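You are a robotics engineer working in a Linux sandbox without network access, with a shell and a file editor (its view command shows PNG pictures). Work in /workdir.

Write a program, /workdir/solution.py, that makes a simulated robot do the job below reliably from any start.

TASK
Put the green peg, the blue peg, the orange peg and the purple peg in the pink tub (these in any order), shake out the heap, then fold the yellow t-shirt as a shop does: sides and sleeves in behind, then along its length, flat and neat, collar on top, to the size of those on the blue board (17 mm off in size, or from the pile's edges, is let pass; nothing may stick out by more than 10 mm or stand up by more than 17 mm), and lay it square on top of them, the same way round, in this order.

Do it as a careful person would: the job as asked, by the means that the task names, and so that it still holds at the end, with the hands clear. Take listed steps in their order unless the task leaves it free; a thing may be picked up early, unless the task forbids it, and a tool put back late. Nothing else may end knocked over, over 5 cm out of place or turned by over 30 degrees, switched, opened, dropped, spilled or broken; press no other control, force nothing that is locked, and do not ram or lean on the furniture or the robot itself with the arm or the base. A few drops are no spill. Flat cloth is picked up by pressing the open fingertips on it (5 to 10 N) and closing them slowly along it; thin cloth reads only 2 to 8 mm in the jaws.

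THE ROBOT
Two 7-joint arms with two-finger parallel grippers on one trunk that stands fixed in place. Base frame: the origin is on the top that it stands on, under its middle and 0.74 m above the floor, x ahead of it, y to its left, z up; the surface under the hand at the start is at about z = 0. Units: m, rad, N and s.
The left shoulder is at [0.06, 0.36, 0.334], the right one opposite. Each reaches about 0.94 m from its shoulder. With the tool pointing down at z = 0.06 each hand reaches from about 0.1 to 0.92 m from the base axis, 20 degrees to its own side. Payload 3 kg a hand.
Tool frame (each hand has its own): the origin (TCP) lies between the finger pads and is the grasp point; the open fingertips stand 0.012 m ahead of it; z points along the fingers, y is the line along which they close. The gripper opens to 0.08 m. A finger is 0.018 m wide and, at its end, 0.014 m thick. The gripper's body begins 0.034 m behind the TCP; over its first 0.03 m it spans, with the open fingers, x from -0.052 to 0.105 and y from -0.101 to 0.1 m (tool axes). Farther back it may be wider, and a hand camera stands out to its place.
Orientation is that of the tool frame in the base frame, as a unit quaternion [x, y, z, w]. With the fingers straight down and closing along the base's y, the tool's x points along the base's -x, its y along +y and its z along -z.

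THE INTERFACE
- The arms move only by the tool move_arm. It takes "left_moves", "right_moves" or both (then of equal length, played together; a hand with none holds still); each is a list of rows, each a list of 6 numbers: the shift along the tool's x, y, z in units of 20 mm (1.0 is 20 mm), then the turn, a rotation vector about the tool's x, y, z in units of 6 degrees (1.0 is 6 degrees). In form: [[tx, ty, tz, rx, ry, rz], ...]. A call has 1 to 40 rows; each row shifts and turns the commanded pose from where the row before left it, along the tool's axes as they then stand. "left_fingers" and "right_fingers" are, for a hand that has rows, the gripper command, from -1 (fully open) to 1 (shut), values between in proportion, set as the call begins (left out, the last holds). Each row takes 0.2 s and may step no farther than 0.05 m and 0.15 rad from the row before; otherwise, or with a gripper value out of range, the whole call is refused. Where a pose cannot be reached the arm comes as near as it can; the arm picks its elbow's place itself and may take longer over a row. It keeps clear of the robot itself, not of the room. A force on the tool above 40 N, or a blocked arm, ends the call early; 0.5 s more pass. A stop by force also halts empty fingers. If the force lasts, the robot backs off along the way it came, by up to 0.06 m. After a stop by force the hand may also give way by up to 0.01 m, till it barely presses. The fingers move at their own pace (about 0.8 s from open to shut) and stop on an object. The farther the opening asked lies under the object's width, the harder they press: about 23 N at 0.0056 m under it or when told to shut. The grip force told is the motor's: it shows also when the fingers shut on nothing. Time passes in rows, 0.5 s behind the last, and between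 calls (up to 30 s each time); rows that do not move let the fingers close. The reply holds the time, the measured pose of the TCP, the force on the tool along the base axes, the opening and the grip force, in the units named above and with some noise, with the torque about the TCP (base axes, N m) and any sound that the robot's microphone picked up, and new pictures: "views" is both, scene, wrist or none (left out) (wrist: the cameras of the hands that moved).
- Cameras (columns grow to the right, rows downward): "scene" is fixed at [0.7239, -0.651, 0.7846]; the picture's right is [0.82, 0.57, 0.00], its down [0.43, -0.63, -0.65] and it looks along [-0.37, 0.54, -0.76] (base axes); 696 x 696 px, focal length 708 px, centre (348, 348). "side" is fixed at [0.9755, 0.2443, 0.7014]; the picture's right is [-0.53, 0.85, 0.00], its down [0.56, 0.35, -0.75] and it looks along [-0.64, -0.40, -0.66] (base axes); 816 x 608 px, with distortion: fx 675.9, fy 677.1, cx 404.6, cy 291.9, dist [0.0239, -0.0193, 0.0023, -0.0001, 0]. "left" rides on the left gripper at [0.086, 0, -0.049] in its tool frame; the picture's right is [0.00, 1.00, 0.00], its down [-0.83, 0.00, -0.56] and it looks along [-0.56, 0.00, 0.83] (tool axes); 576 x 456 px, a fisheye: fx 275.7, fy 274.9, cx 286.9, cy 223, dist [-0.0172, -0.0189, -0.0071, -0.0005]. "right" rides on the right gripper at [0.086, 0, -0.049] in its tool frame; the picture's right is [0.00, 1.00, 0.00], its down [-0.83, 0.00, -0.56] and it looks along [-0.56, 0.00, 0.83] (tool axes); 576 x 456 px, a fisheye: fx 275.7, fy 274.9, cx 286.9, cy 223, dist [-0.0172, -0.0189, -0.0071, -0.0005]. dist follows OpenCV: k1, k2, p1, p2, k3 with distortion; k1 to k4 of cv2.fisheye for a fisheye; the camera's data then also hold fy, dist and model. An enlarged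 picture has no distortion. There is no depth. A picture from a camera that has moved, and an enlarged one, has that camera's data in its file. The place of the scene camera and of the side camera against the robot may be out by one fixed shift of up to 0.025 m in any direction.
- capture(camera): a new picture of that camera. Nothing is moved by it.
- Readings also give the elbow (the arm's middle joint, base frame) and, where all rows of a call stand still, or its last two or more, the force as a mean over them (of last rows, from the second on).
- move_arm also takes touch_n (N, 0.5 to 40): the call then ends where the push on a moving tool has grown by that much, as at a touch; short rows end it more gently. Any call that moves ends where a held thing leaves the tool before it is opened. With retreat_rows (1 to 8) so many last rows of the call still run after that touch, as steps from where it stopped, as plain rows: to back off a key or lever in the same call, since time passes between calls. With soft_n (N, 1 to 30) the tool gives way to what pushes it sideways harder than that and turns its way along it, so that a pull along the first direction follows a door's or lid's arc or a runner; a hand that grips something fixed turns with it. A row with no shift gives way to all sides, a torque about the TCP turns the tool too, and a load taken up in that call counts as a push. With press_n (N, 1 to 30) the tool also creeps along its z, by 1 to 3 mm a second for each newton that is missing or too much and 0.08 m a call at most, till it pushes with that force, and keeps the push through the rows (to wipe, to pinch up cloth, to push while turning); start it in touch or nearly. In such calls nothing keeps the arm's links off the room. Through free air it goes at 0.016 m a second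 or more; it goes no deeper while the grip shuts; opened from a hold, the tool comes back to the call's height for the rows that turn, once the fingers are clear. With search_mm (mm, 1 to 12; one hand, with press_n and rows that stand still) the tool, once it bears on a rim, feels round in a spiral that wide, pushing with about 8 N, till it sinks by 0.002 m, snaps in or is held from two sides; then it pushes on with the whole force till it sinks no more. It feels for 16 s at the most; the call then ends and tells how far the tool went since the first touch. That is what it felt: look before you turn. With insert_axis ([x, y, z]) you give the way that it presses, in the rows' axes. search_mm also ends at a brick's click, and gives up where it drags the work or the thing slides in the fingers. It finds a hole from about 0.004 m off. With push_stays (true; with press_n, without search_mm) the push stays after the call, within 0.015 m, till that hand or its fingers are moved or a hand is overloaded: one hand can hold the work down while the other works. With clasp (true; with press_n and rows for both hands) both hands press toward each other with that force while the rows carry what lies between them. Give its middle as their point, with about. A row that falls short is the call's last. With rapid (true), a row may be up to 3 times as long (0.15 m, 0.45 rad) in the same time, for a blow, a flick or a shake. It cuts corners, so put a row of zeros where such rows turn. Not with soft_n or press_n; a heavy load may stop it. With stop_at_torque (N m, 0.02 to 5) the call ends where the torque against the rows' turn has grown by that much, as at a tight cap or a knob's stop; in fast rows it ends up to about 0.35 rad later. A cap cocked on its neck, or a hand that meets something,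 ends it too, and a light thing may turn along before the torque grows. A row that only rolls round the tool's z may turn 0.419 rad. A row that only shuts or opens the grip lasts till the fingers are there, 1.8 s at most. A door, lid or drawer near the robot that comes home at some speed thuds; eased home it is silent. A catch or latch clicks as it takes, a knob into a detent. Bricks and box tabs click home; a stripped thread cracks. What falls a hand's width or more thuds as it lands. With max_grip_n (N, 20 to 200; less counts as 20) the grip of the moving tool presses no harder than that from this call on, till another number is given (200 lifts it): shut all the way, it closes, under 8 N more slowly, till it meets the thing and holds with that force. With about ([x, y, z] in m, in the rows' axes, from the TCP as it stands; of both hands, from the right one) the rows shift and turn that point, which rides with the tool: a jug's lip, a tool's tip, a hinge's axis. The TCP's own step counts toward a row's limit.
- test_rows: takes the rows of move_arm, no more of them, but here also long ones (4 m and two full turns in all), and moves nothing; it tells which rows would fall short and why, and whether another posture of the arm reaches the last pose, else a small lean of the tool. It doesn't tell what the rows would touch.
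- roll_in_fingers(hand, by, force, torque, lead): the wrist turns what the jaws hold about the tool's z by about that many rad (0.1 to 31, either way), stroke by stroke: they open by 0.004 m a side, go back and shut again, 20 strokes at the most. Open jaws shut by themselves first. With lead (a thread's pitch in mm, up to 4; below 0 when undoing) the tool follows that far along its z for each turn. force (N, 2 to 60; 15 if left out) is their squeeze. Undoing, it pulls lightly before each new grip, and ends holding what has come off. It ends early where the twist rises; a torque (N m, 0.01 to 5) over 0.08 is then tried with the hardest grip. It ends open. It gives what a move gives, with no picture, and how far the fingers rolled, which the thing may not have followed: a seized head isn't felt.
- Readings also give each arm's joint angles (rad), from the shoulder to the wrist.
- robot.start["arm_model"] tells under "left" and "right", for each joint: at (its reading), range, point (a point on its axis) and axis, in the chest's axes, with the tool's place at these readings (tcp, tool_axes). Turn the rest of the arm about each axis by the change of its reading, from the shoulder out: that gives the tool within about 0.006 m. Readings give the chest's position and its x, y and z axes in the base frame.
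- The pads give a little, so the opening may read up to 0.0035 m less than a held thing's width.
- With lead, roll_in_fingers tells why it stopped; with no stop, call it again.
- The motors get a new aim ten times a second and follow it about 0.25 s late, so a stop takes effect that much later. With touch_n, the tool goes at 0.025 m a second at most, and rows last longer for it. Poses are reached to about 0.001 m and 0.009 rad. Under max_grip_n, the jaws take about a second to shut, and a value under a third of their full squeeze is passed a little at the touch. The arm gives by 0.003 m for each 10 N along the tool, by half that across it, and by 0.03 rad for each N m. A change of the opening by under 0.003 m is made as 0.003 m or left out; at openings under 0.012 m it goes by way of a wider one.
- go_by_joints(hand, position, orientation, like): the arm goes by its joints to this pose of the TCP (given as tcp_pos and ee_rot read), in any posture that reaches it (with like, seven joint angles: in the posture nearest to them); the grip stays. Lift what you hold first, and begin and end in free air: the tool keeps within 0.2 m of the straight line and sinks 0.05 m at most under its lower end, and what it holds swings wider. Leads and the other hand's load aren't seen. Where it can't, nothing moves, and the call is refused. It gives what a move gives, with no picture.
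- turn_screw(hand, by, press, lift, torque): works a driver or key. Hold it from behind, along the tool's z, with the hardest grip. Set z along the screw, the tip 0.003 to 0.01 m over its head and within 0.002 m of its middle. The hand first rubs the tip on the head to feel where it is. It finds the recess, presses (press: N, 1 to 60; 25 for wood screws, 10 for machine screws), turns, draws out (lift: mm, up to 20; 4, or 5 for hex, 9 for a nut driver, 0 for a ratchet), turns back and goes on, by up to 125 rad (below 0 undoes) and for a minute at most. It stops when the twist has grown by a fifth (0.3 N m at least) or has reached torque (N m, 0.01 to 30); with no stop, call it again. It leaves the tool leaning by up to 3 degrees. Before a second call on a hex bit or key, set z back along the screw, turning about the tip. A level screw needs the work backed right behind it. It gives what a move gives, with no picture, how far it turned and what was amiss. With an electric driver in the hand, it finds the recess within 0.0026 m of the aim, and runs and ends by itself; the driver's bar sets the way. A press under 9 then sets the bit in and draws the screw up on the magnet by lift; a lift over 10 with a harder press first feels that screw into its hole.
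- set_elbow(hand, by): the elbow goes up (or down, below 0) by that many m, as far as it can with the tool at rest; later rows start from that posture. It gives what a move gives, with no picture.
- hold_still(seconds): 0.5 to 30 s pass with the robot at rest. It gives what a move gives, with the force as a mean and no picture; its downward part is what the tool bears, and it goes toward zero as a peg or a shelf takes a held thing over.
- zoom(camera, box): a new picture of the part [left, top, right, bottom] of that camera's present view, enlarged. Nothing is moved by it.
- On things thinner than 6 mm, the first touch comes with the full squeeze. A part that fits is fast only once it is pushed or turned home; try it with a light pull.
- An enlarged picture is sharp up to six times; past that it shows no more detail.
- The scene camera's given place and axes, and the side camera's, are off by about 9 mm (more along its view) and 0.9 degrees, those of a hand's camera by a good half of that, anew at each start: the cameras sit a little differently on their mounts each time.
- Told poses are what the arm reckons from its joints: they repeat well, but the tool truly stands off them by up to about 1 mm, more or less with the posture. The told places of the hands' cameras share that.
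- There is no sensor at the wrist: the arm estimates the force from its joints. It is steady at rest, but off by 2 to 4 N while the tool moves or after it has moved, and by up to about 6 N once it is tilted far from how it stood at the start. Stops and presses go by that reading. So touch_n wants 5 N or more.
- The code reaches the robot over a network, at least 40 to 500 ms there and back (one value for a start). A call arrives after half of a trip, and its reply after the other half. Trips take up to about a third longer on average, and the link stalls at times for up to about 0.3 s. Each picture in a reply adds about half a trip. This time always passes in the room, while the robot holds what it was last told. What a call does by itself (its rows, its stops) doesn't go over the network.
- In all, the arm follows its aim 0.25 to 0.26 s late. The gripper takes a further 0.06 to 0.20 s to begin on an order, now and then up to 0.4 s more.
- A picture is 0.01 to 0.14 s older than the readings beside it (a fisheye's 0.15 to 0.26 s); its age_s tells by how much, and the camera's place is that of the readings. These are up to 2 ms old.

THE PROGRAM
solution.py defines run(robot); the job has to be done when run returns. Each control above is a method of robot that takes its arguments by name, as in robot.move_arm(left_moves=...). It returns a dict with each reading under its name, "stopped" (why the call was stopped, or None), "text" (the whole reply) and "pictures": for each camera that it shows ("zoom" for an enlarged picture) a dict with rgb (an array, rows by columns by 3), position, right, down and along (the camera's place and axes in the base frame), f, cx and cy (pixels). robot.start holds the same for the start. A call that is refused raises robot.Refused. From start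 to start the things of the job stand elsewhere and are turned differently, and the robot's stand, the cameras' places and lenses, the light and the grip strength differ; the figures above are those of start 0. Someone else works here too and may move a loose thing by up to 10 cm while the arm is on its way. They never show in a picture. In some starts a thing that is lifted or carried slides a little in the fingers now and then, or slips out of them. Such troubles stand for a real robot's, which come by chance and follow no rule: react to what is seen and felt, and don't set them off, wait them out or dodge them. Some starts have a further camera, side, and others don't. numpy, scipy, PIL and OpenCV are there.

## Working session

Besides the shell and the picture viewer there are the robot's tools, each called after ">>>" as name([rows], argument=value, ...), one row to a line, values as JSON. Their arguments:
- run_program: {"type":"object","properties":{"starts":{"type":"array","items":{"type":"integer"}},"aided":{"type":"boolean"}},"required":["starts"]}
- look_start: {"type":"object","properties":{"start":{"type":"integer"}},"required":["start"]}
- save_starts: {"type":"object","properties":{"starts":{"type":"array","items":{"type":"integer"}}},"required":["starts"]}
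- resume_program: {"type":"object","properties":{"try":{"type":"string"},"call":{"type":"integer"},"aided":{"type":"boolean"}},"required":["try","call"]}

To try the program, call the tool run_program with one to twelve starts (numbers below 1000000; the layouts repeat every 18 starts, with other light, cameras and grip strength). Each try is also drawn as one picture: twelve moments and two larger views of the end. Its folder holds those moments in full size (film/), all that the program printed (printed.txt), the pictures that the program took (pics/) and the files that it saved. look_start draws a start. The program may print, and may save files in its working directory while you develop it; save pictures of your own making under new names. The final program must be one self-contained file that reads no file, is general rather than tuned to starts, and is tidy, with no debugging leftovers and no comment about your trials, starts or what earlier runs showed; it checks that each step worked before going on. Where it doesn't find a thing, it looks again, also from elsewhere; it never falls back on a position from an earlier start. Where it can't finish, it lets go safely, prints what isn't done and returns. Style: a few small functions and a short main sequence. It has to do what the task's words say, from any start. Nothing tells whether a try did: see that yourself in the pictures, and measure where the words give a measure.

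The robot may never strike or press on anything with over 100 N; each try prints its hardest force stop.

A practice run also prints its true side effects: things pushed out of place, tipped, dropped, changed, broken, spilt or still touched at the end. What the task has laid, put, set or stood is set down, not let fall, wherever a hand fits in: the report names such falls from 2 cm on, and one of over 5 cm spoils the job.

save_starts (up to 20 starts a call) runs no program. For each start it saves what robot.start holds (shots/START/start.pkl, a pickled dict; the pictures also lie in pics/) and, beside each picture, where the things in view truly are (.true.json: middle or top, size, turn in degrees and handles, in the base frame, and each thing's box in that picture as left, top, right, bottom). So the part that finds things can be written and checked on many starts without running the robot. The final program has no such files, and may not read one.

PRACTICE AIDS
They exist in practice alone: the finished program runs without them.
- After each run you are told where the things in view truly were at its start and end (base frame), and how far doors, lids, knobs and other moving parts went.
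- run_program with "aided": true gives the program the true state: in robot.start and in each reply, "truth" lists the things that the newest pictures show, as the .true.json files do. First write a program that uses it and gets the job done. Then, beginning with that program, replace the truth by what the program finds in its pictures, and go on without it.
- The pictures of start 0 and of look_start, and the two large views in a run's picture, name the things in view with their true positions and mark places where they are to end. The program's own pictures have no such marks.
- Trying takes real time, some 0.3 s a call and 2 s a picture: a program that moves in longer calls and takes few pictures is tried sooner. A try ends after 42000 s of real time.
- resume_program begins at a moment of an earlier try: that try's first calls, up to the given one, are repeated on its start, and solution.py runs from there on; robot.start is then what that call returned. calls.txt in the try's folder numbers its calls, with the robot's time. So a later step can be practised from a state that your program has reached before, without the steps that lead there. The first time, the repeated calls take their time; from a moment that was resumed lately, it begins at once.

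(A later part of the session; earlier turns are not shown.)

```bash
cd /workdir; cat src/p3_things.py src/p4_work.py src/p5_pegs.py
```

```text
# ---------------------------------------------------------------- the things on the table

def covered(views, grid, z, *colours):
    """The cells where some view shows one of the colours."""
    return np.any([opened(view.shows(grid, z, *colours) == 1, 1) for view in views], 0)


def agreed(views, grid, heights, *colours):
    """The cells that are seen, and where no view shows anything but these colours at any of the heights."""
    seen = np.array([view.shows(grid, z, *colours) for view in views for z in heights])
    return (seen == 1).any(0) & (seen != 0).all(0)


def inside(grid, middle, size, yaw):
    return (abs((grid - middle) @ heading(np.array([yaw, yaw + 90])).T) < np.asarray(size) / 2).all(-1)


def hull(mask):
    return cv2.fillConvexPoly(np.zeros(mask.shape, "u1"), cv2.convexHull(cv2.findNonZero(mask.astype("u1"))), 1) > 0


class Table:
    """Where cloth may lie, and how high things stand."""

    def __init__(self, views, pile=None):
        seen = np.array([view.shows(TABLE, 0, "table", "yellow") for view in views])
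        top = inside(TABLE, *box_round(TABLE[blobs(opened((seen == 1).sum(0) > 0.4 * (seen >= 0).sum(0), 4))[0]]))
        bare = closed(covered(views, TABLE, 0, "table", "yellow") & top, 5)
        tall = opened(~bare & ~covered(views, TABLE, 0.045, "table", "yellow") & top, 6)
        self.room = (ndimage.distance_transform_edt(bare) - ndimage.distance_transform_edt(~bare)) * 0.003
        self.height = np.zeros(bare.shape)
        if pile:
            tall &= ~inside(TABLE, pile.middle, pile.size + 0.07, pile.yaw)
            self.add(inside(TABLE, pile.middle, pile.size + 0.03, pile.yaw), 0.008)
            self.add(inside(TABLE, pile.middle, pile.size, pile.yaw), pile.top)
        self.add(cv2.dilate(tall.astype("u1"), disc(2)) > 0, 0.062)

    def add(self, mask, top):
        """Enter a thing of some height, with a steep slope round it."""
        if mask.any():
            self.height = np.maximum(self.height, top - 0.009 * ndimage.distance_transform_edt(~mask))

    @staticmethod
    def read(layer, points):
        return ndimage.map_coordinates(layer, np.moveaxis(points[..., :2] - TABLE[0, 0], -1, 0) / 0.003, order=1, mode="nearest")

    def headroom(self, poses):
        """How far a gripper stays over what is under it."""
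        points = on_tool(poses, UNDERSIDE)
        return (points[..., 2] - self.read(self.height, points)).min(1)


def find_tub(views, grid=TABLE):
    """The tub's middle and the bearing of a side."""
    for blob in blobs(opened(closed(covered(views, grid, 0.03, "pink"), 2), 4), 500)[:1]:
        near = grid_about(grid[blob].mean(0), 0.13)
        layers = [view.shows(near, z, "pink") for view in views for z in (0.012, 0.052)]
        outlines = [blobs(opened(closed(layer == 1, 2), 3), 1500)[:1]
                    for layer in layers if not np.isnan(layer[norm(near - near[65, 65]) < 0.08]).any()]
        outlines = [hull(found[0]) for found in outlines if found]
        if outlines:
            body = np.mean(outlines, 0) > 0.8
            if body.any():
                middle, size, yaw = box_round(near[body])
                if 0.085 < size[1] and size[0] < 0.135:
                    return middle, yaw
    return None


class Pile:
    """The folded shirts: middle, size (length, width), top, and the bearing from collar to fold."""

    top = 0.052

    def __init__(self, views, before=None):
        boards = [box_round(TABLE[blob]) for blob in blobs(closed(covered(views, TABLE, 0.008, "board"), 5), 300)]
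        boards = [board for board in boards if 0.22 < board[1][0] < 0.32 and 0.18 < board[1][1] < 0.27]
        if not boards and not before:
            raise Trouble("the blue board isn't in sight")
        middle, size, yaw = boards[0] if boards else (before.middle, before.size + 0.025, before.yaw)
        grid = grid_about(middle, size / 2 + 0.01, yaw)
        views = [view for view in views if not np.isnan(view.shows(grid, 0.04, "table")).any()]
        if not views:
            raise Trouble("the pile isn't in full view")
        view = min(views, key=lambda view: norm(view.mount()[0][:2] - middle))
        shirts = blobs(opened(view.shows(grid, 0.04, "table", "board") == 0, 5))[0]
        spread = grid[shirts] @ heading(np.array([yaw, yaw + 90])).T
        low, high = np.percentile(spread, [0.3, 99.7], 0)
        self.middle, self.size = (low + high) / 2 @ heading(np.array([yaw, yaw + 90])), high - low
        face = view.sample(view.grey, grid_about(self.middle, self.size / 2 * [0.8, 0.6], yaw), 0.048)
        seams = np.nan_to_num(cv2.GaussianBlur(face, (0, 0), 1) - cv2.GaussianBlur(face, (0, 0), 4)) ** 2
        first, last = seams[:len(seams) // 3].mean(), seams[-len(seams) // 3:].mean()
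        self.yaw = wrap(near(yaw, before.yaw) if before else yaw if first > last else yaw + 180)
        # The outline leaves out the collar's points and the rounding of the sides.
        self.middle, self.size = self.middle - 0.0055 * heading(self.yaw), self.size + [0.012, 0.008]


# ---------------------------------------------------------------- the workplace

Plan = namedtuple("Plan", "ways lack cost")
SURVEY = [{"left": ((0.36, 0.22, 0.70), 0, 18), "right": ((0.36, -0.30, 0.70), 0, 18)},
          {"left": ((0.42, 0.52, 0.50), 20, 22), "right": ((0.46, 0.00, 0.36), 30, 15)},
          {"left": ((0.46, 0.02, 0.36), -30, 15), "right": ((0.33, -0.46, 0.45), -20, 22)},
          {"left": ((0.62, 0.12, 0.42), -180, 20), "right": ((0.46, -0.50, 0.42), 90, 18)},
          {"left": ((0.44, 0.40, 0.45), -90, 12), "right": ((0.66, -0.16, 0.42), 180, 20)}]


def margins(table, paths):
    """For each step of the hands' paths, how far it is from each thing that limits it."""
    limits = [(arms_apart(paths) - 0.008) / 3] if len(paths) == 2 else []
    for hand, poses in paths.items():
        limits += [reach_margin(hand, poses), body_margin(poses), table.headroom(poses)]
    return np.stack(limits, -1)


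def tilted(table, ways, grasps, spare):
    """Tilt the waypoints as little and as smoothly as lets the arms reach them and keep clear.

    Grasps tells, by waypoint, how firmly its roll is held; these also keep their line of closing."""
    poses = np.stack(list(ways.values()), 1)
    count, size = len(poses), 3 * len(ways)
    blend = np.array([np.interp(np.arange(0, count - 0.9, 0.5), range(count), row) for row in np.eye(count)]).T
    samples = np.einsum("sn,nhk->shk", blend, poses)
    held = np.tile([0.06, 0.025, 0.025], (count, len(ways)))
    for index, firmness in grasps.items():
        held[index] = np.tile([2, 0.04, firmness], len(ways))
    smooth = np.diff(np.eye(count), axis=0) * 0.004 / (0.015 + norm(np.diff(poses[:, 0, :3], axis=0)))[:, None]
    stiffness = np.vstack([np.diag(held.ravel()), np.kron(smooth, np.eye(size))])

    def lacks(tilts, probes=np.zeros((1, size))):
        probed = np.tile(samples, (len(probes), 1, 1))
        probed[..., 3:] += (blend @ tilts.reshape(count, size) + probes[:, None]).reshape(len(probed), -1, 3)
        return 1000 * (spare - margins(table, dict(zip(ways, probed.swapaxes(0, 1))))).clip(0).reshape(len(probes), len(blend), -1)

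    def slopes(tilts):
        probed = lacks(tilts, 0.2 * np.eye(size + 1, size))
        return np.vstack([np.einsum("vsk,sn->sknv", (probed[:-1] - probed[-1]) / 0.2, blend).reshape(-1, tilts.size), stiffness])

    fit = least_squares(lambda tilts: np.r_[lacks(tilts).ravel(), stiffness @ tilts], np.zeros(count * size), slopes,
                        x_scale=15, ftol=1e-3, max_nfev=60)
    poses[..., 3:] += fit.x.reshape(count, -1, 3)
    return Plan(dict(zip(ways, poses.swapaxes(0, 1))), max(lacks(fit.x).max() / 1000 - spare, 0), fit.cost)


def fitted(table, ways, grasps, spare=0.005):
    """Plans, the best first, for either way round of each hand on waypoints that fix only the line of closing."""
    turned = {}
    for hand, way in ways.items():
        both = [np.array(way), np.array(way) * [1, 1, 1, 1, -1, -1] + [0, 0, 0, 180, 0, 0]]
        both = [way - [0, 0, 0, 360 * np.round(wrist_turn(hand, way).mean() / 360), 0, 0] for way in both]
        turns = [abs(wrist_turn(hand, way)).max() for way in both]
        turned[hand] = [both[i] for i in np.argsort(turns) if turns[i] <= max(175, min(turns))]
    plans = [tilted(table, dict(zip(ways, choice)), grasps, spare) for choice in itertools.product(*turned.values())]
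    return sorted(plans, key=lambda plan: round(plan.cost))


def either_hand(table, way, grasps):
    """Plans for one hand or the other, the one with the most to spare first."""
    return sorted((plan for hand in HANDS for plan in fitted(table, {hand: way}, grasps)), key=lambda plan: (
        round(plan.cost), -min(reach_margin(hand, poses).min() for hand, poses in plan.ways.items())))


class Work:
    """The arms, the cameras, and what is known of the table."""

    def __init__(self, robot):
        self.robot, self.arms, self.eyes, self.pile = robot, Arms(robot), Eyes(), None

    @property
    def table(self):
        return self.arms.table

    def survey(self, stations):
        """Pictures from both hands at each station."""
        views = []
        for station in stations:
            self.arms.travel({hand: camera_at(hand, *place) for hand, place in station.items()}, views="wrist")
            views += [self.eyes.view(self.arms.state, hand) for hand in HANDS]
        return views

    def go(self, goals, **options):
        """Take these hands to their goals, and the other one out of the way."""
        self.arms.travel({**PARK, **goals}, **options)

    def look(self, middle, half=0.3, z=0.5):
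        """An enlarged picture from over a place."""
        stands = [(hand, camera_at(hand, np.r_[middle + 0.03 * heading(yaw), z], yaw))
                  for hand in sorted(HANDS, key=lambda hand: abs(norm(middle - SHOULDER[hand][:2]) - 0.45))
                  for yaw in bearing(middle - SHOULDER[hand][:2]) + np.array([0, -30, 30, -60, 60, -90, 90])]
        hand, pose = max(stands, key=lambda stand: margins(self.table, {
            hand: pose[None] for hand, pose in [*PARK.items(), stand]}).min().clip(None, 0.02))
        self.go({hand: pose}, views="wrist")
        view = self.eyes.view(self.arms.state, hand)
        rim = view.pixels(np.c_[middle + half * heading(np.arange(0, 360, 15)), np.zeros(24)])
        rim = rim[rim[:, 0] > 0]
        box = [*np.floor(rim.min(0)).astype(int).tolist(), *np.ceil(rim.max(0)).astype(int).tolist()]
        return View(self.eyes, hand, self.robot.zoom(camera=hand, box=box)["pictures"]["zoom"], view.tool)

    def let_go(self):
        """Set what the hands hold down on a free place near by, open them, and raise them."""
        arms = self.arms
        held = {hand: arms.pose(hand) for hand in HANDS if arms.holds(hand)}
        with suppress(Trouble):
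            if held and self.table and min(pose[2] for pose in held.values()) > 0.035:
                middle, free = np.mean(list(held.values()), 0), TABLE[self.table.room > 0.7 * self.table.room.max()]
                shift, z = free[np.argmin(norm(free - middle[:2]))] - middle[:2], max(middle[2], TRAVEL_Z)
                over = {hand: pose_at(pose[:2] + shift, z, *pose[3:]) for hand, pose in held.items()}
                arms.follow({hand: [raised(held[hand], z), pose, raised(pose, 0.05)] for hand, pose in over.items()})
                arms.follow({hand: [raised(pose, 0.021)] for hand, pose in over.items()}, touch_n=8)
        for hand in held:
            with suppress(Trouble):
                arms.follow({hand: [arms.pose(hand)] * 3}, opening=0.035)
        for hand in HANDS:
            with suppress(Trouble):
                if arms.pose(hand)[2] < TRAVEL_Z - 0.01:
                    arms.follow({hand: [raised(arms.pose(hand), TRAVEL_Z)]})

    def ready(self, plan, opening):
        """Go to a plan's beginning; gives how far the arms would fall short from there."""
        try:
            self.go({hand: way[0] for hand, way in plan.ways.items()}, opening=opening)
        except Trouble:
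            return 1
        self.arms.raise_elbows(plan.ways)
        return self.arms.shortfall(plan.ways)

    def approach(self, plans, opening):
        """Go to the beginning of the first plan that has room and is in reach, else of the nearest miss; gives its ways."""
        tight, tried = [], []
        for plan in plans:
            if plan.lack > 0.002:
                tight.append(plan)
            elif len(tried) < 4:
                tried.append((self.ready(plan, opening), plan))
                if tried[-1][0] < 0.004:
                    return plan.ways
        for plan in sorted((plan for plan in tight if plan.lack < 0.025), key=lambda plan: plan.lack)[:3]:
            tried.append((self.ready(plan, opening), plan))
            if tried[-1][0] < 0.004:
                return plan.ways
        shortfall, plan = min(tried, key=lambda entry: entry[0], default=(1, None))
        if shortfall > 0.03 or plan is not tried[-1][1] and self.ready(plan, opening) > 0.03:
            raise Trouble("there is no room for the hands")
        return plan.ways


# ---------------------------------------------------------------- the pegs

PEGS = ("green", "blue", "orange", "purple")


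def sightings_of(views, colour):
    """The sightings (view, middle, bearing) of a peg at the place that most views agree on."""
    found = [(view, *peg) for view in views for peg in pegs_in(view, colour, TABLE)]
    groups = [[other for other in found if norm(other[1] - one[1]) < 0.03] for one in reversed(found)]
    return max(groups, key=len, default=[])


def loose_pegs(views):
    """Middle and bearing of each peg on the table, from the nearest view."""
    seen = {colour: sightings_of(views, colour) for colour in PEGS}
    return {colour: min(found, key=lambda s: norm(s[0].mount()[0][:2] - s[1]))[1:] for colour, found in seen.items() if found}


def peg_way(work, peg, tub, slot):
    """The hand that does it best, and its way: over the peg, at it, up, high over the tub, and just over it."""
    (middle, along), (centre, side) = peg, tub
    across = side + 45 + 90 * (slot // 2)
    place, plans = centre + heading(across) * (0.016, -0.016)[slot % 2], []
    for yaw in sorted(along + (across - 90 - along) % 180 - np.array([0, 180]), key=lambda yaw: abs(yaw - along)):
        way = [pose_at(middle, z, along) for z in (0.09, 0.018, 0.11)] + [pose_at(place, z, yaw) for z in (0.26, 0.078)]
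        plans += either_hand(work.table, way, {0: 0.05, 1: 0.1, 4: 0.2})
        if plans[0].cost < 0.5:
            break
    (hand, way), = min(plans, key=lambda plan: round(plan.cost)).ways.items()
    way[1, 2] += 0.025 * abs(np.sin(np.radians(way[1, 5])))
    return hand, way


def close_look(view, colour, peg):
    """Where a peg lies in a view from close by; glare may leave only its shape to go by."""
    found = pegs_in(view, colour, grid_about(peg[0], 0.17))
    if not found and not np.nanmean(view.shows(grid_about(peg[0], [0.028, 0.006], peg[1]), PEG_Z, "table")) < 0.5:
        raise Trouble(f"the {colour} peg has gone from its place")
    return found[0] if found else peg


def take_peg(work, colour, peg, tub, slot):
    """Look at a peg from close by and pick it up; gives the hand and its way."""
    arms = work.arms
    for _ in range(3):
        hand, way = peg_way(work, peg, tub, slot)
        work.go({hand: way[0]}, opening=0.04, views="wrist")
        seen = close_look(work.eyes.view(arms.state, hand), colour, peg)
        shift, turn, peg = seen[0] - peg[0], near(seen[1], peg[1]) - peg[1], seen
        if norm(shift) < 0.012 and abs(turn) < 15:
            break
    else:
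        raise Trouble(f"the {colour} peg doesn't lie still")
    way[:3] += [*shift, 0, turn, 0, 0]
    arms.follow({hand: [way[0], raised(way[1], 0.04)]})
    arms.follow({hand: [way[1]]}, touch_n=10)
    if arms.pose(hand)[2] > way[1, 2] + 0.006:
        raise Trouble(f"something is in the way of the {colour} peg")
    arms.shut([hand])
    if not 0.012 < arms.opening(hand) < 0.024:
        raise Trouble(f"the {colour} peg isn't in the fingers")
    return hand, way


def tub_under(work, hand, way, tub):
    """Follow a way to over the tub and look at it, from higher up if it isn't there."""
    for lead in (way, [raised(way[-1], 0.45)]):
        work.arms.follow({hand: [*lead, lead[-1]]}, views="wrist")
        seen = find_tub([work.eyes.view(work.arms.state, hand)], grid_about(tub[0], 0.25))
        if seen:
            return seen[0], tub[1] + wrap(4 * (seen[1] - tub[1])) / 4
    raise Trouble("the tub has gone from its place")


def put_peg(work, colour, peg, tub, slot):
    """Move one peg into the tub; gives where the tub was seen."""
    arms = work.arms
    hand, way = take_peg(work, colour, peg, tub, slot)
    seen = tub_under(work, hand, way[2:4], tub)
    over = way[4] + [*(seen[0] - tub[0]), 0, seen[1] - tub[1], 0, 0]
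    work.table.add(inside(TABLE, seen[0], 0.12, seen[1]), 0.057)
    arms.follow({hand: [raised(over, 0.12), over]})
    if arms.opening(hand) < 0.012:
        raise Trouble(f"the {colour} peg has slipped out")
    arms.play(interpolate({hand: [arms.pose(hand), raised(over, (0.03, 0.042)[slot // 2])]}), touch_n=8)
    if arms.pose(hand)[2] > 0.06:
        raise Trouble("the tub has gone from its place")
    arms.play(interpolate({hand: [arms.pose(hand)] * 5 + [raised(over, 0.12)]}), opening=arms.opening(hand) + 0.008)
    return seen


def put_pegs_away(work):
    """Put the pegs in the tub; gives the last views of the table, and the pegs that are not in."""
    views = work.survey(SURVEY)
    work.eyes.calibrate([(view, colour, middle) for colour in PEGS for view, middle, _ in sightings_of(views, colour)])
    placed, loose, order = set(), loose_pegs(views), list(PEGS)
    for _ in range(7):
        work.arms.table, tub = Table(views), find_tub(views)
        for colour in [colour for colour in order if colour in loose and tub]:
            try:
                tub = put_peg(work, colour, loose[colour], tub, len(placed))
                placed.add(colour)
            except Trouble as trouble:
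                print(f"Looking again: {trouble}.")
                order.sort(key=colour.__eq__)
                work.let_go()
                break
        views = work.survey(SURVEY[2::-1] if len(placed) == len(PEGS) else SURVEY[::-1])
        loose = loose_pegs(views)
        placed -= set(loose)
        if not loose and tub:
            break
    return views, [colour for colour in PEGS if colour not in placed]
```

```bash
cd /workdir; cat src/p6_cloth.py; cat dev/x5.py dev/log.py dev/mk.sh
```

```text
# ---------------------------------------------------------------- seeing the shirt

K = dict(e1=0.014, e2=0.0, w_hem=-0.012, w_sh=-0.012, gap=0.05, len_gap=0.055, length=0.0, nose=-0.002, lay_z=0.033, inset=0.0)


class Outline:
    """The shirt as it lies, measured along an axis from collar to hem and across it to the left."""

    def __init__(self, view, middle, yaw, z=0.005):
        grid = grid_about(middle, 0.34, yaw)
        yellow = view.shows(grid, z, "yellow")
        found = blobs(opened(yellow == 1, 1), 1500)
        if not found:
            raise Trouble("the shirt isn't in sight")
        cloth = ndimage.binary_fill_holes(closed(found[0], 3))
        rim = cv2.dilate(np.pad(cloth, 2).astype("u1"), disc(2)) > 0
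        self.whole = not np.isnan(np.pad(yellow, 2, constant_values=np.nan)[rim]).any()
        self.front_up = (opened(view.shows(grid, z, "blue", "board") == 1, 1) & cloth).sum() * CELL ** 2 > 0.001
        self.points = grid[cloth]
        self.middle = self.points.mean(0)
        self.turn_to(yaw)

    def turn_to(self, yaw):
        self.yaw, self.axes = yaw, heading(np.array([yaw, yaw + 90]))
        self.along, self.across = self.axes @ self.points.T

    def place(self, along, across):
        return np.array([along, across]) @ self.axes

    def ends(self, across, width=0.012):
        """Where the cloth begins and ends along the axis, on a line beside it."""
        band = self.along[abs(self.across - across) < width / 2]
        if len(band) == 0:
            raise Trouble("the shirt isn't as it was laid")
        return np.array([band.min(), band.max()])

    def sides(self, first, last):
        """The right and left edges at each centimetre between two distances from the hem."""
        hem = np.percentile(self.along, 99.5)
        bands = [self.across[abs(hem - self.along - station) < 0.003] for station in np.arange(first, last, 0.01)]
        if min(map(len, bands)) == 0:
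            raise Trouble("the shirt isn't as it was laid")
        return np.array([[band.min(), band.max()] for band in bands])

    def square_up(self, first, last, weights=(0.5, 0.5)):
        """Turn the axis along the side edges between two distances from the hem; gives the edges."""
        for _ in range(2):
            edge = self.sides(first, last) @ weights
            self.turn_to(self.yaw - np.degrees(np.arctan(np.polyfit(np.arange(len(edge)) * 0.01, edge, 1)[0])))
        return np.median(self.sides(first, last), 0)

    def hem(self, yaw):
        """The right and left corners of a square end that faces about toward yaw, or None."""
        for _ in range(3):
            right, left = (self.points[np.argmax(self.points @ heading(yaw + turn))] for turn in (-45, 45))
            span, yaw = norm(left - right), bearing(left - right) - 90
        along, across = heading(np.array([yaw, yaw + 90])) @ (self.points - (left + right) / 2).T
        end = (along > -0.07) & (along < -0.01)
        filled = (end & (abs(across) < span / 2 - 0.01)).sum() * CELL ** 2 / (0.06 * (span - 0.02))
        square = filled > 0.9 and along.max() < 0.025 and abs(across[end]).max() < span / 2 + 0.03
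        return (right, left) if square and 0.14 < span < 0.345 else None

    def tip(self, yaw, radius=0.035):
        """The middle of the cloth round its farthest point in a direction."""
        farthest = self.points[np.argmax(self.points @ heading(yaw))]
        return self.points[norm(self.points - farthest) < radius].mean(0)

    def long_axis(self):
        """The bearing of the shirt's long axis, toward the left arm."""
        yaw = bearing(np.linalg.eigh(np.cov(self.points.T))[1][:, 1])
        return near(yaw, bearing(SHOULDER["left"][:2] - self.middle) + 10)


def see_shirt(work, middle, yaw):
    """The shirt's outline from right over it; looks all over the table if it isn't near the middle given."""
    for _ in range(4):
        try:
            shirt = Outline(work.look(middle), middle, yaw)
            if shirt.whole and norm(shirt.middle - middle) < 0.12:
                return shirt
            middle = shirt.middle
        except Trouble:
            middle = shirt_place(work.survey(SURVEY[2::-1]))
    raise Trouble("the shirt isn't in full view")


def see_pile(work):
    work.pile = Pile([work.look(work.pile.middle, 0.2, 0.42)], work.pile)
    return work.pile


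def shirt_place(views):
    found = blobs(covered(views, TABLE, 0.02, "yellow"), 1000)
    if not found:
        raise Trouble("the shirt isn't in sight")
    return TABLE[found[0]].mean(0)


# ---------------------------------------------------------------- handling cloth

PINCH_Z = 0.0125
SIDES = {"left": 1, "right": -1}
PINCH = {1: 20}


def check_hold(arms, hands):
    if not all(arms.holds(hand) and arms.opening(hand) < 0.03 for hand in hands):
        raise Trouble("the cloth isn't in the fingers")


def pinching(point, yaw, pitch=0.0, roll=0.0):
    """Waypoints over a point of the cloth and on it."""
    return [pose_at(point, z, yaw, pitch, roll) for z in (0.1, PINCH_Z)]


def pinch(work, plans, gap, thickness=0.0006):
    """Pinch the cloth as the first fit plan begins, wider and harder if layers are missed; gives the rest of its ways."""
    arms, ways = work.arms, work.approach(plans, gap)
    for way in ways.values():
        way[1, 2] += 0.012 * (np.cos(np.radians(way[1, 4])) - 1) + 0.009 * abs(np.sin(np.radians(way[1, 4])))
    arms.follow({hand: [way[1] + [0, 0, rise, 0, 0, 0] for rise in (0.03, 0.012, 0.004, 0)] for hand, way in ways.items()})
    arms.shut(ways, max_grip_n=25)
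    for more in (1, 2):
        thin = {hand: way for hand, way in ways.items() if arms.opening(hand) < thickness}
        if thin:
            arms.follow({hand: [way[1]] * 5 + [way[1] - [0, 0, 0.001 * more, 0, 0, 0]] for hand, way in thin.items()},
                        opening=gap + 0.008 * more)
            arms.shut(thin)
    check_hold(arms, ways)
    return part(ways, 2)


def leaning(yaw, toward, lean):
    """Yaw, pitch and roll of a hand whose body leans toward a bearing."""
    return np.r_[yaw, lean * heading(yaw - toward)]


def laying(end, travel, drop, yaw, z, lean=25.0, stroke=0.045):
    """Waypoints that lay cloth which hangs by drop so that the fingers finish at end, stroke it, and rise."""
    way = [pose_at(end - heading(travel) * (h - z), h, yaw) for h in np.linspace(drop, 0.06, 3 if drop > 0.2 else 2)]
    beyond, tilt = end + stroke * heading(travel), leaning(yaw, travel, lean)
    return way + [pose_at(end, z, *tilt), pose_at(beyond, z, *tilt), pose_at(beyond, 0.12, yaw)]


def lay_down(arms, ways, opening=0.016):
    """Follow the ways to the third last waypoint, open there, and stroke the held edge flat on the way out."""
    arms.follow(part(ways, 0, -2), step=0.04)
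    arms.follow({hand: [way[-3]] * 2 + [*np.linspace(way[-3], way[-2], 5), way[-2] + [0, 0, 0.03, 0, 0, 0], way[-1]]
                 for hand, way in ways.items()}, opening=opening)


def shake(arms, yaw):
    """Flick what hangs between the hands to and fro."""
    offsets = [np.r_[out * heading(yaw), up, 0, 0, 0] for out, up in
               ((0.055, 0.045), (-0.045, 0), (0.055, 0.045), (-0.045, 0), (0.035, 0.04), (0, 0), (0, 0))]
    arms.play({hand: arms.pose(hand) + offsets for hand in HANDS}, rapid=True)
    check_hold(arms, HANDS)


# ---------------------------------------------------------------- shaking out

Site = namedtuple("Site", "hem yaw middle")
# A t-shirt's rough outline, from the middle of its hem, and where the hands will work on it.
SHIRT = np.array([[along, side * across] for side in (1, -1) for along, across in
                  [(0, 0), (0, 0.08), (0, 0.156), (-0.06, 0.156), (-0.12, 0.156), (-0.18, 0.156), (-0.27, 0.2),
                   (-0.33, 0.2), (-0.39, 0.125), (-0.44, 0.055), (-0.15, 0.06), (-0.3, 0.08)]])
STANCES = [((-0.44, 0.14, 0.5), (-0.44, -0.14, 0.5)), ((0, 0.14, 0.02), (0, -0.14, 0.02)),
           ((0, 0.09, 0.02), (-0.395, 0.09, 0.02)), ((0, -0.09, 0.02), (-0.395, -0.09, 0.02))]


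def choose_site(table):
    """The place with the most room for the flat shirt, in reach of both hands."""
    hems, best = TABLE[::3, ::3][table.room[::3, ::3] > 0.01], []
    for yaw in range(-10, 91, 5):
        axes = heading(np.array([yaw, yaw + 90]))
        score = table.read(table.room, hems[:, None] + SHIRT @ axes).min(1).clip(None, 0.06)
        top = np.argsort(-score)[:400]
        for stance in STANCES:
            poses = {hand: np.c_[hems[top] + place[:2] @ axes, np.tile([place[2], 0, 0, 0], (len(top), 1))]
                     for hand, place in zip(HANDS, np.array(stance))}
            for hand, pose in poses.items():
                pose[:, 3] = bearing(pose[:, :2] - SHOULDER[hand][:2]) + WRIST_MIDDLE[hand]
                score[top] = np.min([score[top], reach_margin(hand, pose) + 0.03, norm(pose[:, :2]) - 0.15], 0)
            score[top] = np.minimum(score[top], arms_apart(poses) + 0.03)
        best.append((score[top].max(), yaw, hems[top[score[top].argmax()]]))
    _, yaw, hem = max(best, key=lambda entry: entry[0])
    return Site(hem, yaw, hem - 0.22 * heading(yaw))


def pull_out(work, heap, site):
    """Draw the heap's end toward the left hand; gives where the heap's middle then lies."""
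    yaw = heap.long_axis()
    tip, tail = heap.tip(yaw), heap.tip(yaw + 180)
    ends = grid_about(tip, 0.3, cell=0.01).reshape(-1, 2)
    ends = ends[(abs(norm(ends - tip) - 0.24) < 0.02) & (norm(ends - tail) > min(0.35, norm(tip - tail) + 0.2))]
    score = [work.table.read(work.table.room, tip + (ends - tip) * share) - 0.05 for share in (0.5, 0.75, 1)]
    for hand in HANDS:
        out = norm(ends - SHOULDER[hand][:2])
        score += [0.76 - out, out - 0.27]
    end = ends[np.argmax(np.min(score, 0))]
    drawn = yaw + wrap(bearing(end - heap.middle) - yaw)
    way = [*pinching(tip, yaw), pose_at(tip, 0.06, yaw), pose_at((tip + end) / 2, 0.12, (yaw + drawn) / 2),
           *laying(end, drawn, 0.06, drawn, 0.024, 0, 0.03)[1:]]
    lay_down(work.arms, pinch(work, either_hand(work.table, way, PINCH), 0.05), 0.04)
    return (end + tail) / 2


def two_ends(shirt):
    """For each hand, the end of the shirt on its side."""
    return {hand: shirt.tip(shirt.long_axis() + 90 - 90 * side) for hand, side in SIDES.items()}


def spread(work, drawn, site):
    """Lift the shirt by its two ends, stretch it, shake it, and lay it down toward the robot."""
    arms, ways, (along, across) = work.arms, {}, heading(np.array([site.yaw, site.yaw + 90]))
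    start, yaw = site.yaw + 90 + wrap(drawn.long_axis() - site.yaw - 90), site.yaw + 90
    for (hand, side), tip in zip(SIDES.items(), two_ends(drawn).values()):
        held = site.hem - 0.13 * along + side * 0.165 * across
        ways[hand] = [*pinching(tip, start), pose_at(tip, 0.2, start),
                      pose_at(0.7 * tip + 0.3 * held, 0.42, 0.7 * start + 0.3 * yaw), pose_at(held, 0.42 - 0.015 * side, yaw),
                      *(pose_at(site.hem + out * along + side * wide * across, z, yaw) for out, wide, z in
                        ((0, 0.23, 0.33 - 0.015 * side), (-0.17, 0.21, 0.17), (-0.33, 0.17, 0.04), (-0.33, 0.17, 0.04), (-0.33, 0.17, 0.13)))]
    ways = pinch(work, fitted(work.table, ways, PINCH), 0.05)
    arms.follow(part(ways, 0, 3))
    check_hold(arms, HANDS)
    arms.follow({hand: [way[2] + np.r_[SIDES[hand] * 0.05 * across, 0, 0, 0, 0]] for hand, way in ways.items()})
    arms.follow({hand: [way[2] + np.r_[SIDES[hand] * 0.085 * across, 0, 0, 0, 0]] for hand, way in ways.items()}, step=0.01, touch_n=5)
    span = (arms.pose("left") - arms.pose("right"))[:2] @ across - 0.015
    for hand, way in ways.items():
        out = SIDES[hand] * (way[2:, :2] - site.hem) @ across
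        way[2:, :2] += np.outer(SIDES[hand] * (np.minimum(np.r_[span, out[1:]], span / 2) - out), across)
    arms.follow(part(ways, 2, 3))
    shake(arms, site.yaw)
    lay_down(arms, part(ways, 3), 0.05)
    return site.middle + 0.03 * along


def lay_flat(work, shirt, site):
    """Lift the shirt by its hem's corners, shake it, and lay it out with the collar toward the robot."""
    arms, ways, grips = work.arms, {}, {}
    right, left = shirt.hem(site.yaw)
    shirt.turn_to(site.yaw + wrap(bearing(left - right) - 90 - site.yaw))
    for (hand, side), corner in zip(SIDES.items(), (left, right)):
        across = corner @ shirt.axes[1] - side * 0.016
        grips[hand] = shirt.place(shirt.ends(across)[1] - 0.005, across)
    span, along = norm(grips["left"] - grips["right"]) - 0.003, heading(site.yaw)
    for hand, side in SIDES.items():
        end = site.hem + side * heading(site.yaw + 90) * span / 2 - 0.026 * along
        ways[hand] = [*pinching(grips[hand], shirt.yaw + 90), pose_at(grips[hand] - 0.12 * shirt.axes[0], 0.25, shirt.yaw + 90),
                      pose_at(end - 0.3 * along, 0.5, site.yaw + 90), *laying(end, site.yaw, 0.47, site.yaw + 90, 0.023)]
    ways = pinch(work, fitted(work.table, ways, PINCH), 0.045)
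    arms.follow(part(ways, 0, 2))
    shake(arms, site.yaw)
    lay_down(arms, part(ways, 2))
    return site.middle


# ---------------------------------------------------------------- folding

def side_plans(table, shirt, side, at_hem, at_shoulder, beyond):
    """Plans that lift the shirt on a line along it, so that its side hangs, and lay it back with the side underneath.

    The line is laid a little beyond where it lay, which draws the body taut."""
    grips = {"left": shirt.place(shirt.ends(at_hem)[1] - 0.014, at_hem),
             "right": shirt.place(shirt.ends(at_shoulder)[0] + 0.02, at_shoulder)}
    out = side * shirt.axes[1]
    return fitted(table, {hand: [*pinching(grip, shirt.yaw), pose_at(grip - 0.015 * out, 0.06, shirt.yaw),
                                 *laying(grip + beyond * out, shirt.yaw + 90 * side, 0.16, shirt.yaw, 0.026)]
                          for hand, grip in grips.items()}, PINCH)


def fold_first_side(work, shirt, site):
    """Fold the side that has more room, and draw the shirt that way if the other side needs it."""
    middle, half, options = shirt.square_up(0.03, 0.2).mean(), work.pile.size[1] / 2 - 0.007, []
    for shift, side in itertools.product((0, 0.015, 0.03), (1, -1)):
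        first = side_plans(work.table, shirt, side, middle + side * half, middle + side * half, K["e1"] + shift)
        moved = copy.copy(shirt)
        moved.points = shirt.points + side * (shift + 0.015) * shirt.axes[1]
        moved.turn_to(shirt.yaw)
        line = middle + side * (shift + 0.015 - half)
        options.append((max(first[0].lack, side_plans(work.table, moved, -side, line, line, K["e2"])[0].lack), first))
        if options[-1][0] < 0.002:
            break
    lay_down(work.arms, pinch(work, min(options, key=lambda option: round(option[0], 3))[1], K["gap"], 0.0029))
    return shirt.middle


def fold_second_side(work, shirt, site):
    """Fold the side whose sleeve still shows, to the width of the pile."""
    body, chest = np.median(shirt.sides(0.03, 0.2), 0), shirt.sides(0.27, 0.35)
    side = 1 if chest[:, 1].max() - body[1] > body[0] - chest[:, 0].min() else -1
    done = (1 - side) // 2
    shirt.square_up(0.01, 0.39, np.eye(2)[done])
    at_hem, at_shoulder = (np.median(shirt.sides(first, first + 0.06)[:, done]) for first in (0.02, 0.33))
    plans = side_plans(work.table, shirt, side, at_hem + side * (work.pile.size[1] + K["w_hem"]), at_shoulder + side * (work.pile.size[1] + K["w_sh"]), K["e2"])
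    lay_down(work.arms, pinch(work, plans, K["gap"], 0.0029))
    return shirt.middle


def stack_plans(table, strip, pile):
    """Plans that lift the strip on the line of its last fold and lay it on the pile, the hem's half underneath.

    The hands lean so as to pass each other and the arm's base; where that won't do, the left one grips farther in."""
    line = np.percentile(strip.along, 0.02) + pile.size[0] + K["length"]
    from_hem = np.percentile(strip.along, 99.5) - line
    edges = np.median(strip.sides(from_hem - 0.02, from_hem + 0.02), 0)
    middle = np.median(strip.sides(from_hem, from_hem + 0.17).mean(1))
    yaw, drop = strip.yaw + wrap(pile.yaw - strip.yaw), pile.size[0] - K["len_gap"] / 2 - K["nose"]
    end = drop - pile.size[0] / 2
    tilts = {"left": leaning(yaw + 90, yaw - 20, 50), "right": leaning(yaw + 90, yaw - 110, 25)}
    stations = [(-drop - 0.003, drop + 0.045), *np.linspace((-drop, drop + 0.005), (-0.045, 0.06), 4),
                (0, K["lay_z"]), (0.04, K["lay_z"]), (0.04, 0.12)]
    for inset in (0, 0.012, 0.024):
        ways = {}
        for hand, across in (("left", edges[1] - 0.015 - inset - K["inset"]), ("right", edges[0] + 0.015)):
            grip, tilt = strip.place(line, across), leaning(strip.yaw + 90, strip.yaw + 90 * SIDES[hand], 18)
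            track = pile.middle + (across - middle) * heading(yaw + 90)
            ways[hand] = [*pinching(grip, *tilt), pose_at(grip, 0.08, *tilt), pose_at(grip, 0.3, *tilt),
                          *(pose_at(track + (end + along) * heading(yaw), pile.top + z, *tilts[hand]) for along, z in stations)]
            ways[hand].insert(4, np.mean(ways[hand][3:5], 0))
        ways["right"][-1][:2] -= 0.05 * heading(yaw + 90)
        yield from fitted(table, ways, PINCH)


def stack(work, strip, site):
    """Fold the strip along its length, laying it on the pile as it doubles."""
    strip.square_up(0.03, 0.38)
    pile = see_pile(work)
    ways = pinch(work, stack_plans(work.table, strip, pile), K["len_gap"], 0.004)
    work.arms.follow(part(ways, 0, 4), step=0.04)
    check_hold(work.arms, HANDS)
    lay_down(work.arms, part(ways, 4), 0.02)
    return pile.middle


def next_step(shirt, site):
    """What the shirt needs next, going by how it lies."""
    hem = shirt.hem(site.yaw)
    if hem and shirt.front_up and 0.415 < np.ptp(shirt.along) < 0.48 and abs(wrap(bearing(hem[1] - hem[0]) - 90 - site.yaw)) < 25:
        width = np.ptp(shirt.square_up(0.03, 0.2))
        for least, most, step in ((0.29, 0.34, fold_first_side), (0.215, 0.28, fold_second_side), (0.15, 0.215, stack)):
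            if least < width <= most:
                return step
    if hem and norm(hem[1] - hem[0]) > 0.265:
        return lay_flat
    ends = two_ends(shirt)
    in_reach = all(norm(end - SHOULDER[hand][:2]) < 0.82 for hand, end in ends.items())
    return spread if in_reach and norm(ends["left"] - ends["right"]) > 0.27 else pull_out


def fold_shirt(work, views):
    """Look at the shirt and do what it needs next, till it is on the pile."""
    work.pile = Pile(views)
    work.arms.table = Table(views, work.pile)
    site, middle = choose_site(work.table), shirt_place(views)
    see_pile(work)
    for _ in range(K.get("rounds", 8)):
        try:
            shirt = see_shirt(work, middle, site.yaw)
            step = next_step(shirt, site)
            middle = step(work, shirt, site)
            if step is stack:
                return work.look(middle, 0.2, 0.42)
        except Trouble as trouble:
            print(f"Looking again: {trouble}.")
            work.let_go()


def run(robot):
    work = Work(robot)
    views, left_out = put_pegs_away(work)
    fold_shirt(work, views)
VARIANTS = {198: dict(), 219: dict(len_gap=0.045), 202: dict(lay_z=0.028), 207: dict(len_gap=0.065), 209: dict(), 211: dict(len_gap=0.045, lay_z=0.028)}
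def MAIN(robot):
    work = Work(robot); views, left_out = put_pegs_away(work); log('LEFT OUT', left_out)
    K['rounds'] = 7
    if fold_shirt(work, views) is None: return
    pile = work.pile
    for turn in (180, 90):
        yaw = pile.yaw + turn; DEV['snap'] = 1
        plans = either_hand(work.table, [pose_at(pile.middle - 0.17 * heading(yaw), 0.13, yaw, -25)] * 2, {})
        plans = [p for p in plans if abs(wrap(next(iter(p.ways.values()))[0][3] - yaw)) < 60 and p.lack < 0.002]
        if plans:
            with suppress(Trouble): work.go({h: w[0] for h, w in plans[0].ways.items()})
    work.go({})


# ---- dev: logging
import os, sys, time, pickle, traceback
START = int(os.getcwd().split('start')[-1]) if 'start' in os.getcwd() else 0
LOG = open('log.txt', 'w'); T0 = time.time(); DEV = dict(n=0, shots=True)
def log(*a): print(*a, file=LOG, flush=True)
def stack_names(): return '/'.join([f.name for f in traceback.extract_stack() if f.filename == __file__ or 'solution' in f.filename][2:-2][-4:])
def shirt_truth(r):
    for t in r.get('truth') or []:
        if t['name'] == 'yellow t-shirt': return {k: v for k, v in t.items() if k not in ('name', 'box')}
class Spy:
    def __init__(s, robot): s.r, s.start, s.Refused = robot, robot.start, robot.Refused
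    def __getattr__(s, name):
        def call(**k):
            DEV['n'] += 1; where = stack_names()
            if time.time() - T0 > DEV.get('limit', 4800) or DEV['n'] > 320: raise TimeoutError('watchdog')
            if DEV['shots'] and name == 'move_arm' and k.get('views') == 'none' and ('max_grip_n' in k and ('stack' in where or 'fold_' in where.replace('fold_shirt', '')) or DEV.pop('snap', 0)): k['views'] = 'both'
            try: r = getattr(s.r, name)(**k)
            except s.Refused as e: log(DEV['n'], name, where, 'REFUSED', e); raise
            line = f"{DEV['n']} {name} {where} t={r.get('time')} real={time.time() - T0:.0f} {r.get('stopped') or ''}"
            for h in HANDS:
                if h + '_moves' in k and name == 'move_arm':
                    e = (Rotation.from_quat(r[h + '_ee_rot']) * DOWN.inv()).as_euler('ZYX', degrees=True).round().astype(int).tolist()
                    line += f" | {h[0]}{len(k.get(h + '_moves', []))} {r[h + '_tcp_pos']} {e} F{r[h + '_force']} g{r[h + '_finger_gap']} {r[h + '_grip_force']} el{np.round(r[h + '_elbow'], 2).tolist()}"
            log(line)
            extra = [l for l in r.get('text', '').split('\n') if l and l.split(':')[0].split('_')[-1] not in ('time', 'pos', 'rot', 'force', 'torque', 'gap', 'joint angles', 'elbow', 'chest position', 'chest axes', 'mean force') and 'joints allow' not in l]
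            if extra: log('      ', extra)
            for t in r.get('truth') or []:
                if t['name'].startswith('folded') and t['centre'][2] > 0.03: DEV['pile'] = (t['centre'], t['yaw'])
                if 'centre' in t and 'yellow t' not in t['name']:
                    was = DEV.setdefault('at', {}).setdefault(t['name'], t['centre'])
                    if norm(np.subtract(was, t['centre'])) > 0.003: log('      MOVED', t['name'], was, t['centre'], t.get('yaw'), t.get('tilt')); DEV['at'][t['name']] = t['centre']
            if r.get('pictures') and shirt_truth(r) and 'peg' not in where and 'survey' not in where:
                DEV['truth'] = shirt_truth(r); log('      SHIRT', DEV['truth'])
            return r
        return call
_look = Work.look
def look_saved(s, middle, *a, **k):
    v = _look(s, middle, *a, **k); t = DEV.get('truth') or {}
    pickle.dump((v.picture, v.hand, v.tool.as_quat(), s.eyes.error, s.eyes.table_colour, middle, t), open(f"look{DEV['n']:03d}.pkl", 'wb'))
    return v
Work.look = look_saved
_app = Work.approach
def plan_logged(s, plans, opening):
    seen = []; t = time.process_time()
    def gen():
        for p in plans: seen.append(p); yield p
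    W = _app(s, gen(), opening); p = [p for p in seen if p.ways is W][0]
    log('   PLAN #%d lack %.3f cost %.0f cpu %.1f' % (len(seen), p.lack, p.cost, time.process_time() - t))
    for h in W: log('      ', h, [[*q[:3].round(3).tolist(), *q[3:].round().astype(int).tolist()] for q in W[h]])
    return W
Work.approach = plan_logged
_next = next_step
def next_step(shirt, site, *a):
    step = _next(shirt, site, *a); log('   NEXT', step.__name__, 'yaw %.1f len %.3f' % (shirt.yaw, np.ptp(shirt.along)), 'middle', shirt.middle.round(3), 'front', shirt.front_up, site); return step
_pile = Pile.__init__
def pile_logged(s, *a):
    _pile(s, *a); log('   PILE', s.middle.round(4), s.size.round(4), round(float(s.yaw), 1), 'TRUE', DEV.get('pile'))
Pile.__init__ = pile_logged
_lay = lay_down
def lay_down(arms, ways, *a, **k):
    if DEV['shots'] and 'stack' in [f.name for f in traceback.extract_stack()]:
        DEV['snap'] = 1; arms.follow(part(ways, 0, 1), step=0.04); ways = part(ways, 1); DEV['snap'] = 1
    return _lay(arms, ways, *a, **k)
_run = run
def run(robot):
    K.update(VARIANTS.get(START, {})); log(K)
    try: (MAIN or _run)(Spy(robot))
    except Exception as e:
        log(traceback.format_exc()); print('STOP', DEV['n'], repr(e), [f.name for f in traceback.extract_tb(e.__traceback__)][2:])
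    print('calls', DEV['n'], 'real %.0f' % (time.time() - T0))
MAIN = None; VARIANTS = {}
#!/bin/bash
# mk.sh [dev files...] : build solution.py
cd /workdir; cat src/p[0-9]_*.py > solution.py; for f in "$@"; do cat dev/$f.py >> solution.py; done; python3 -m py_compile solution.py && wc -l solution.py
```

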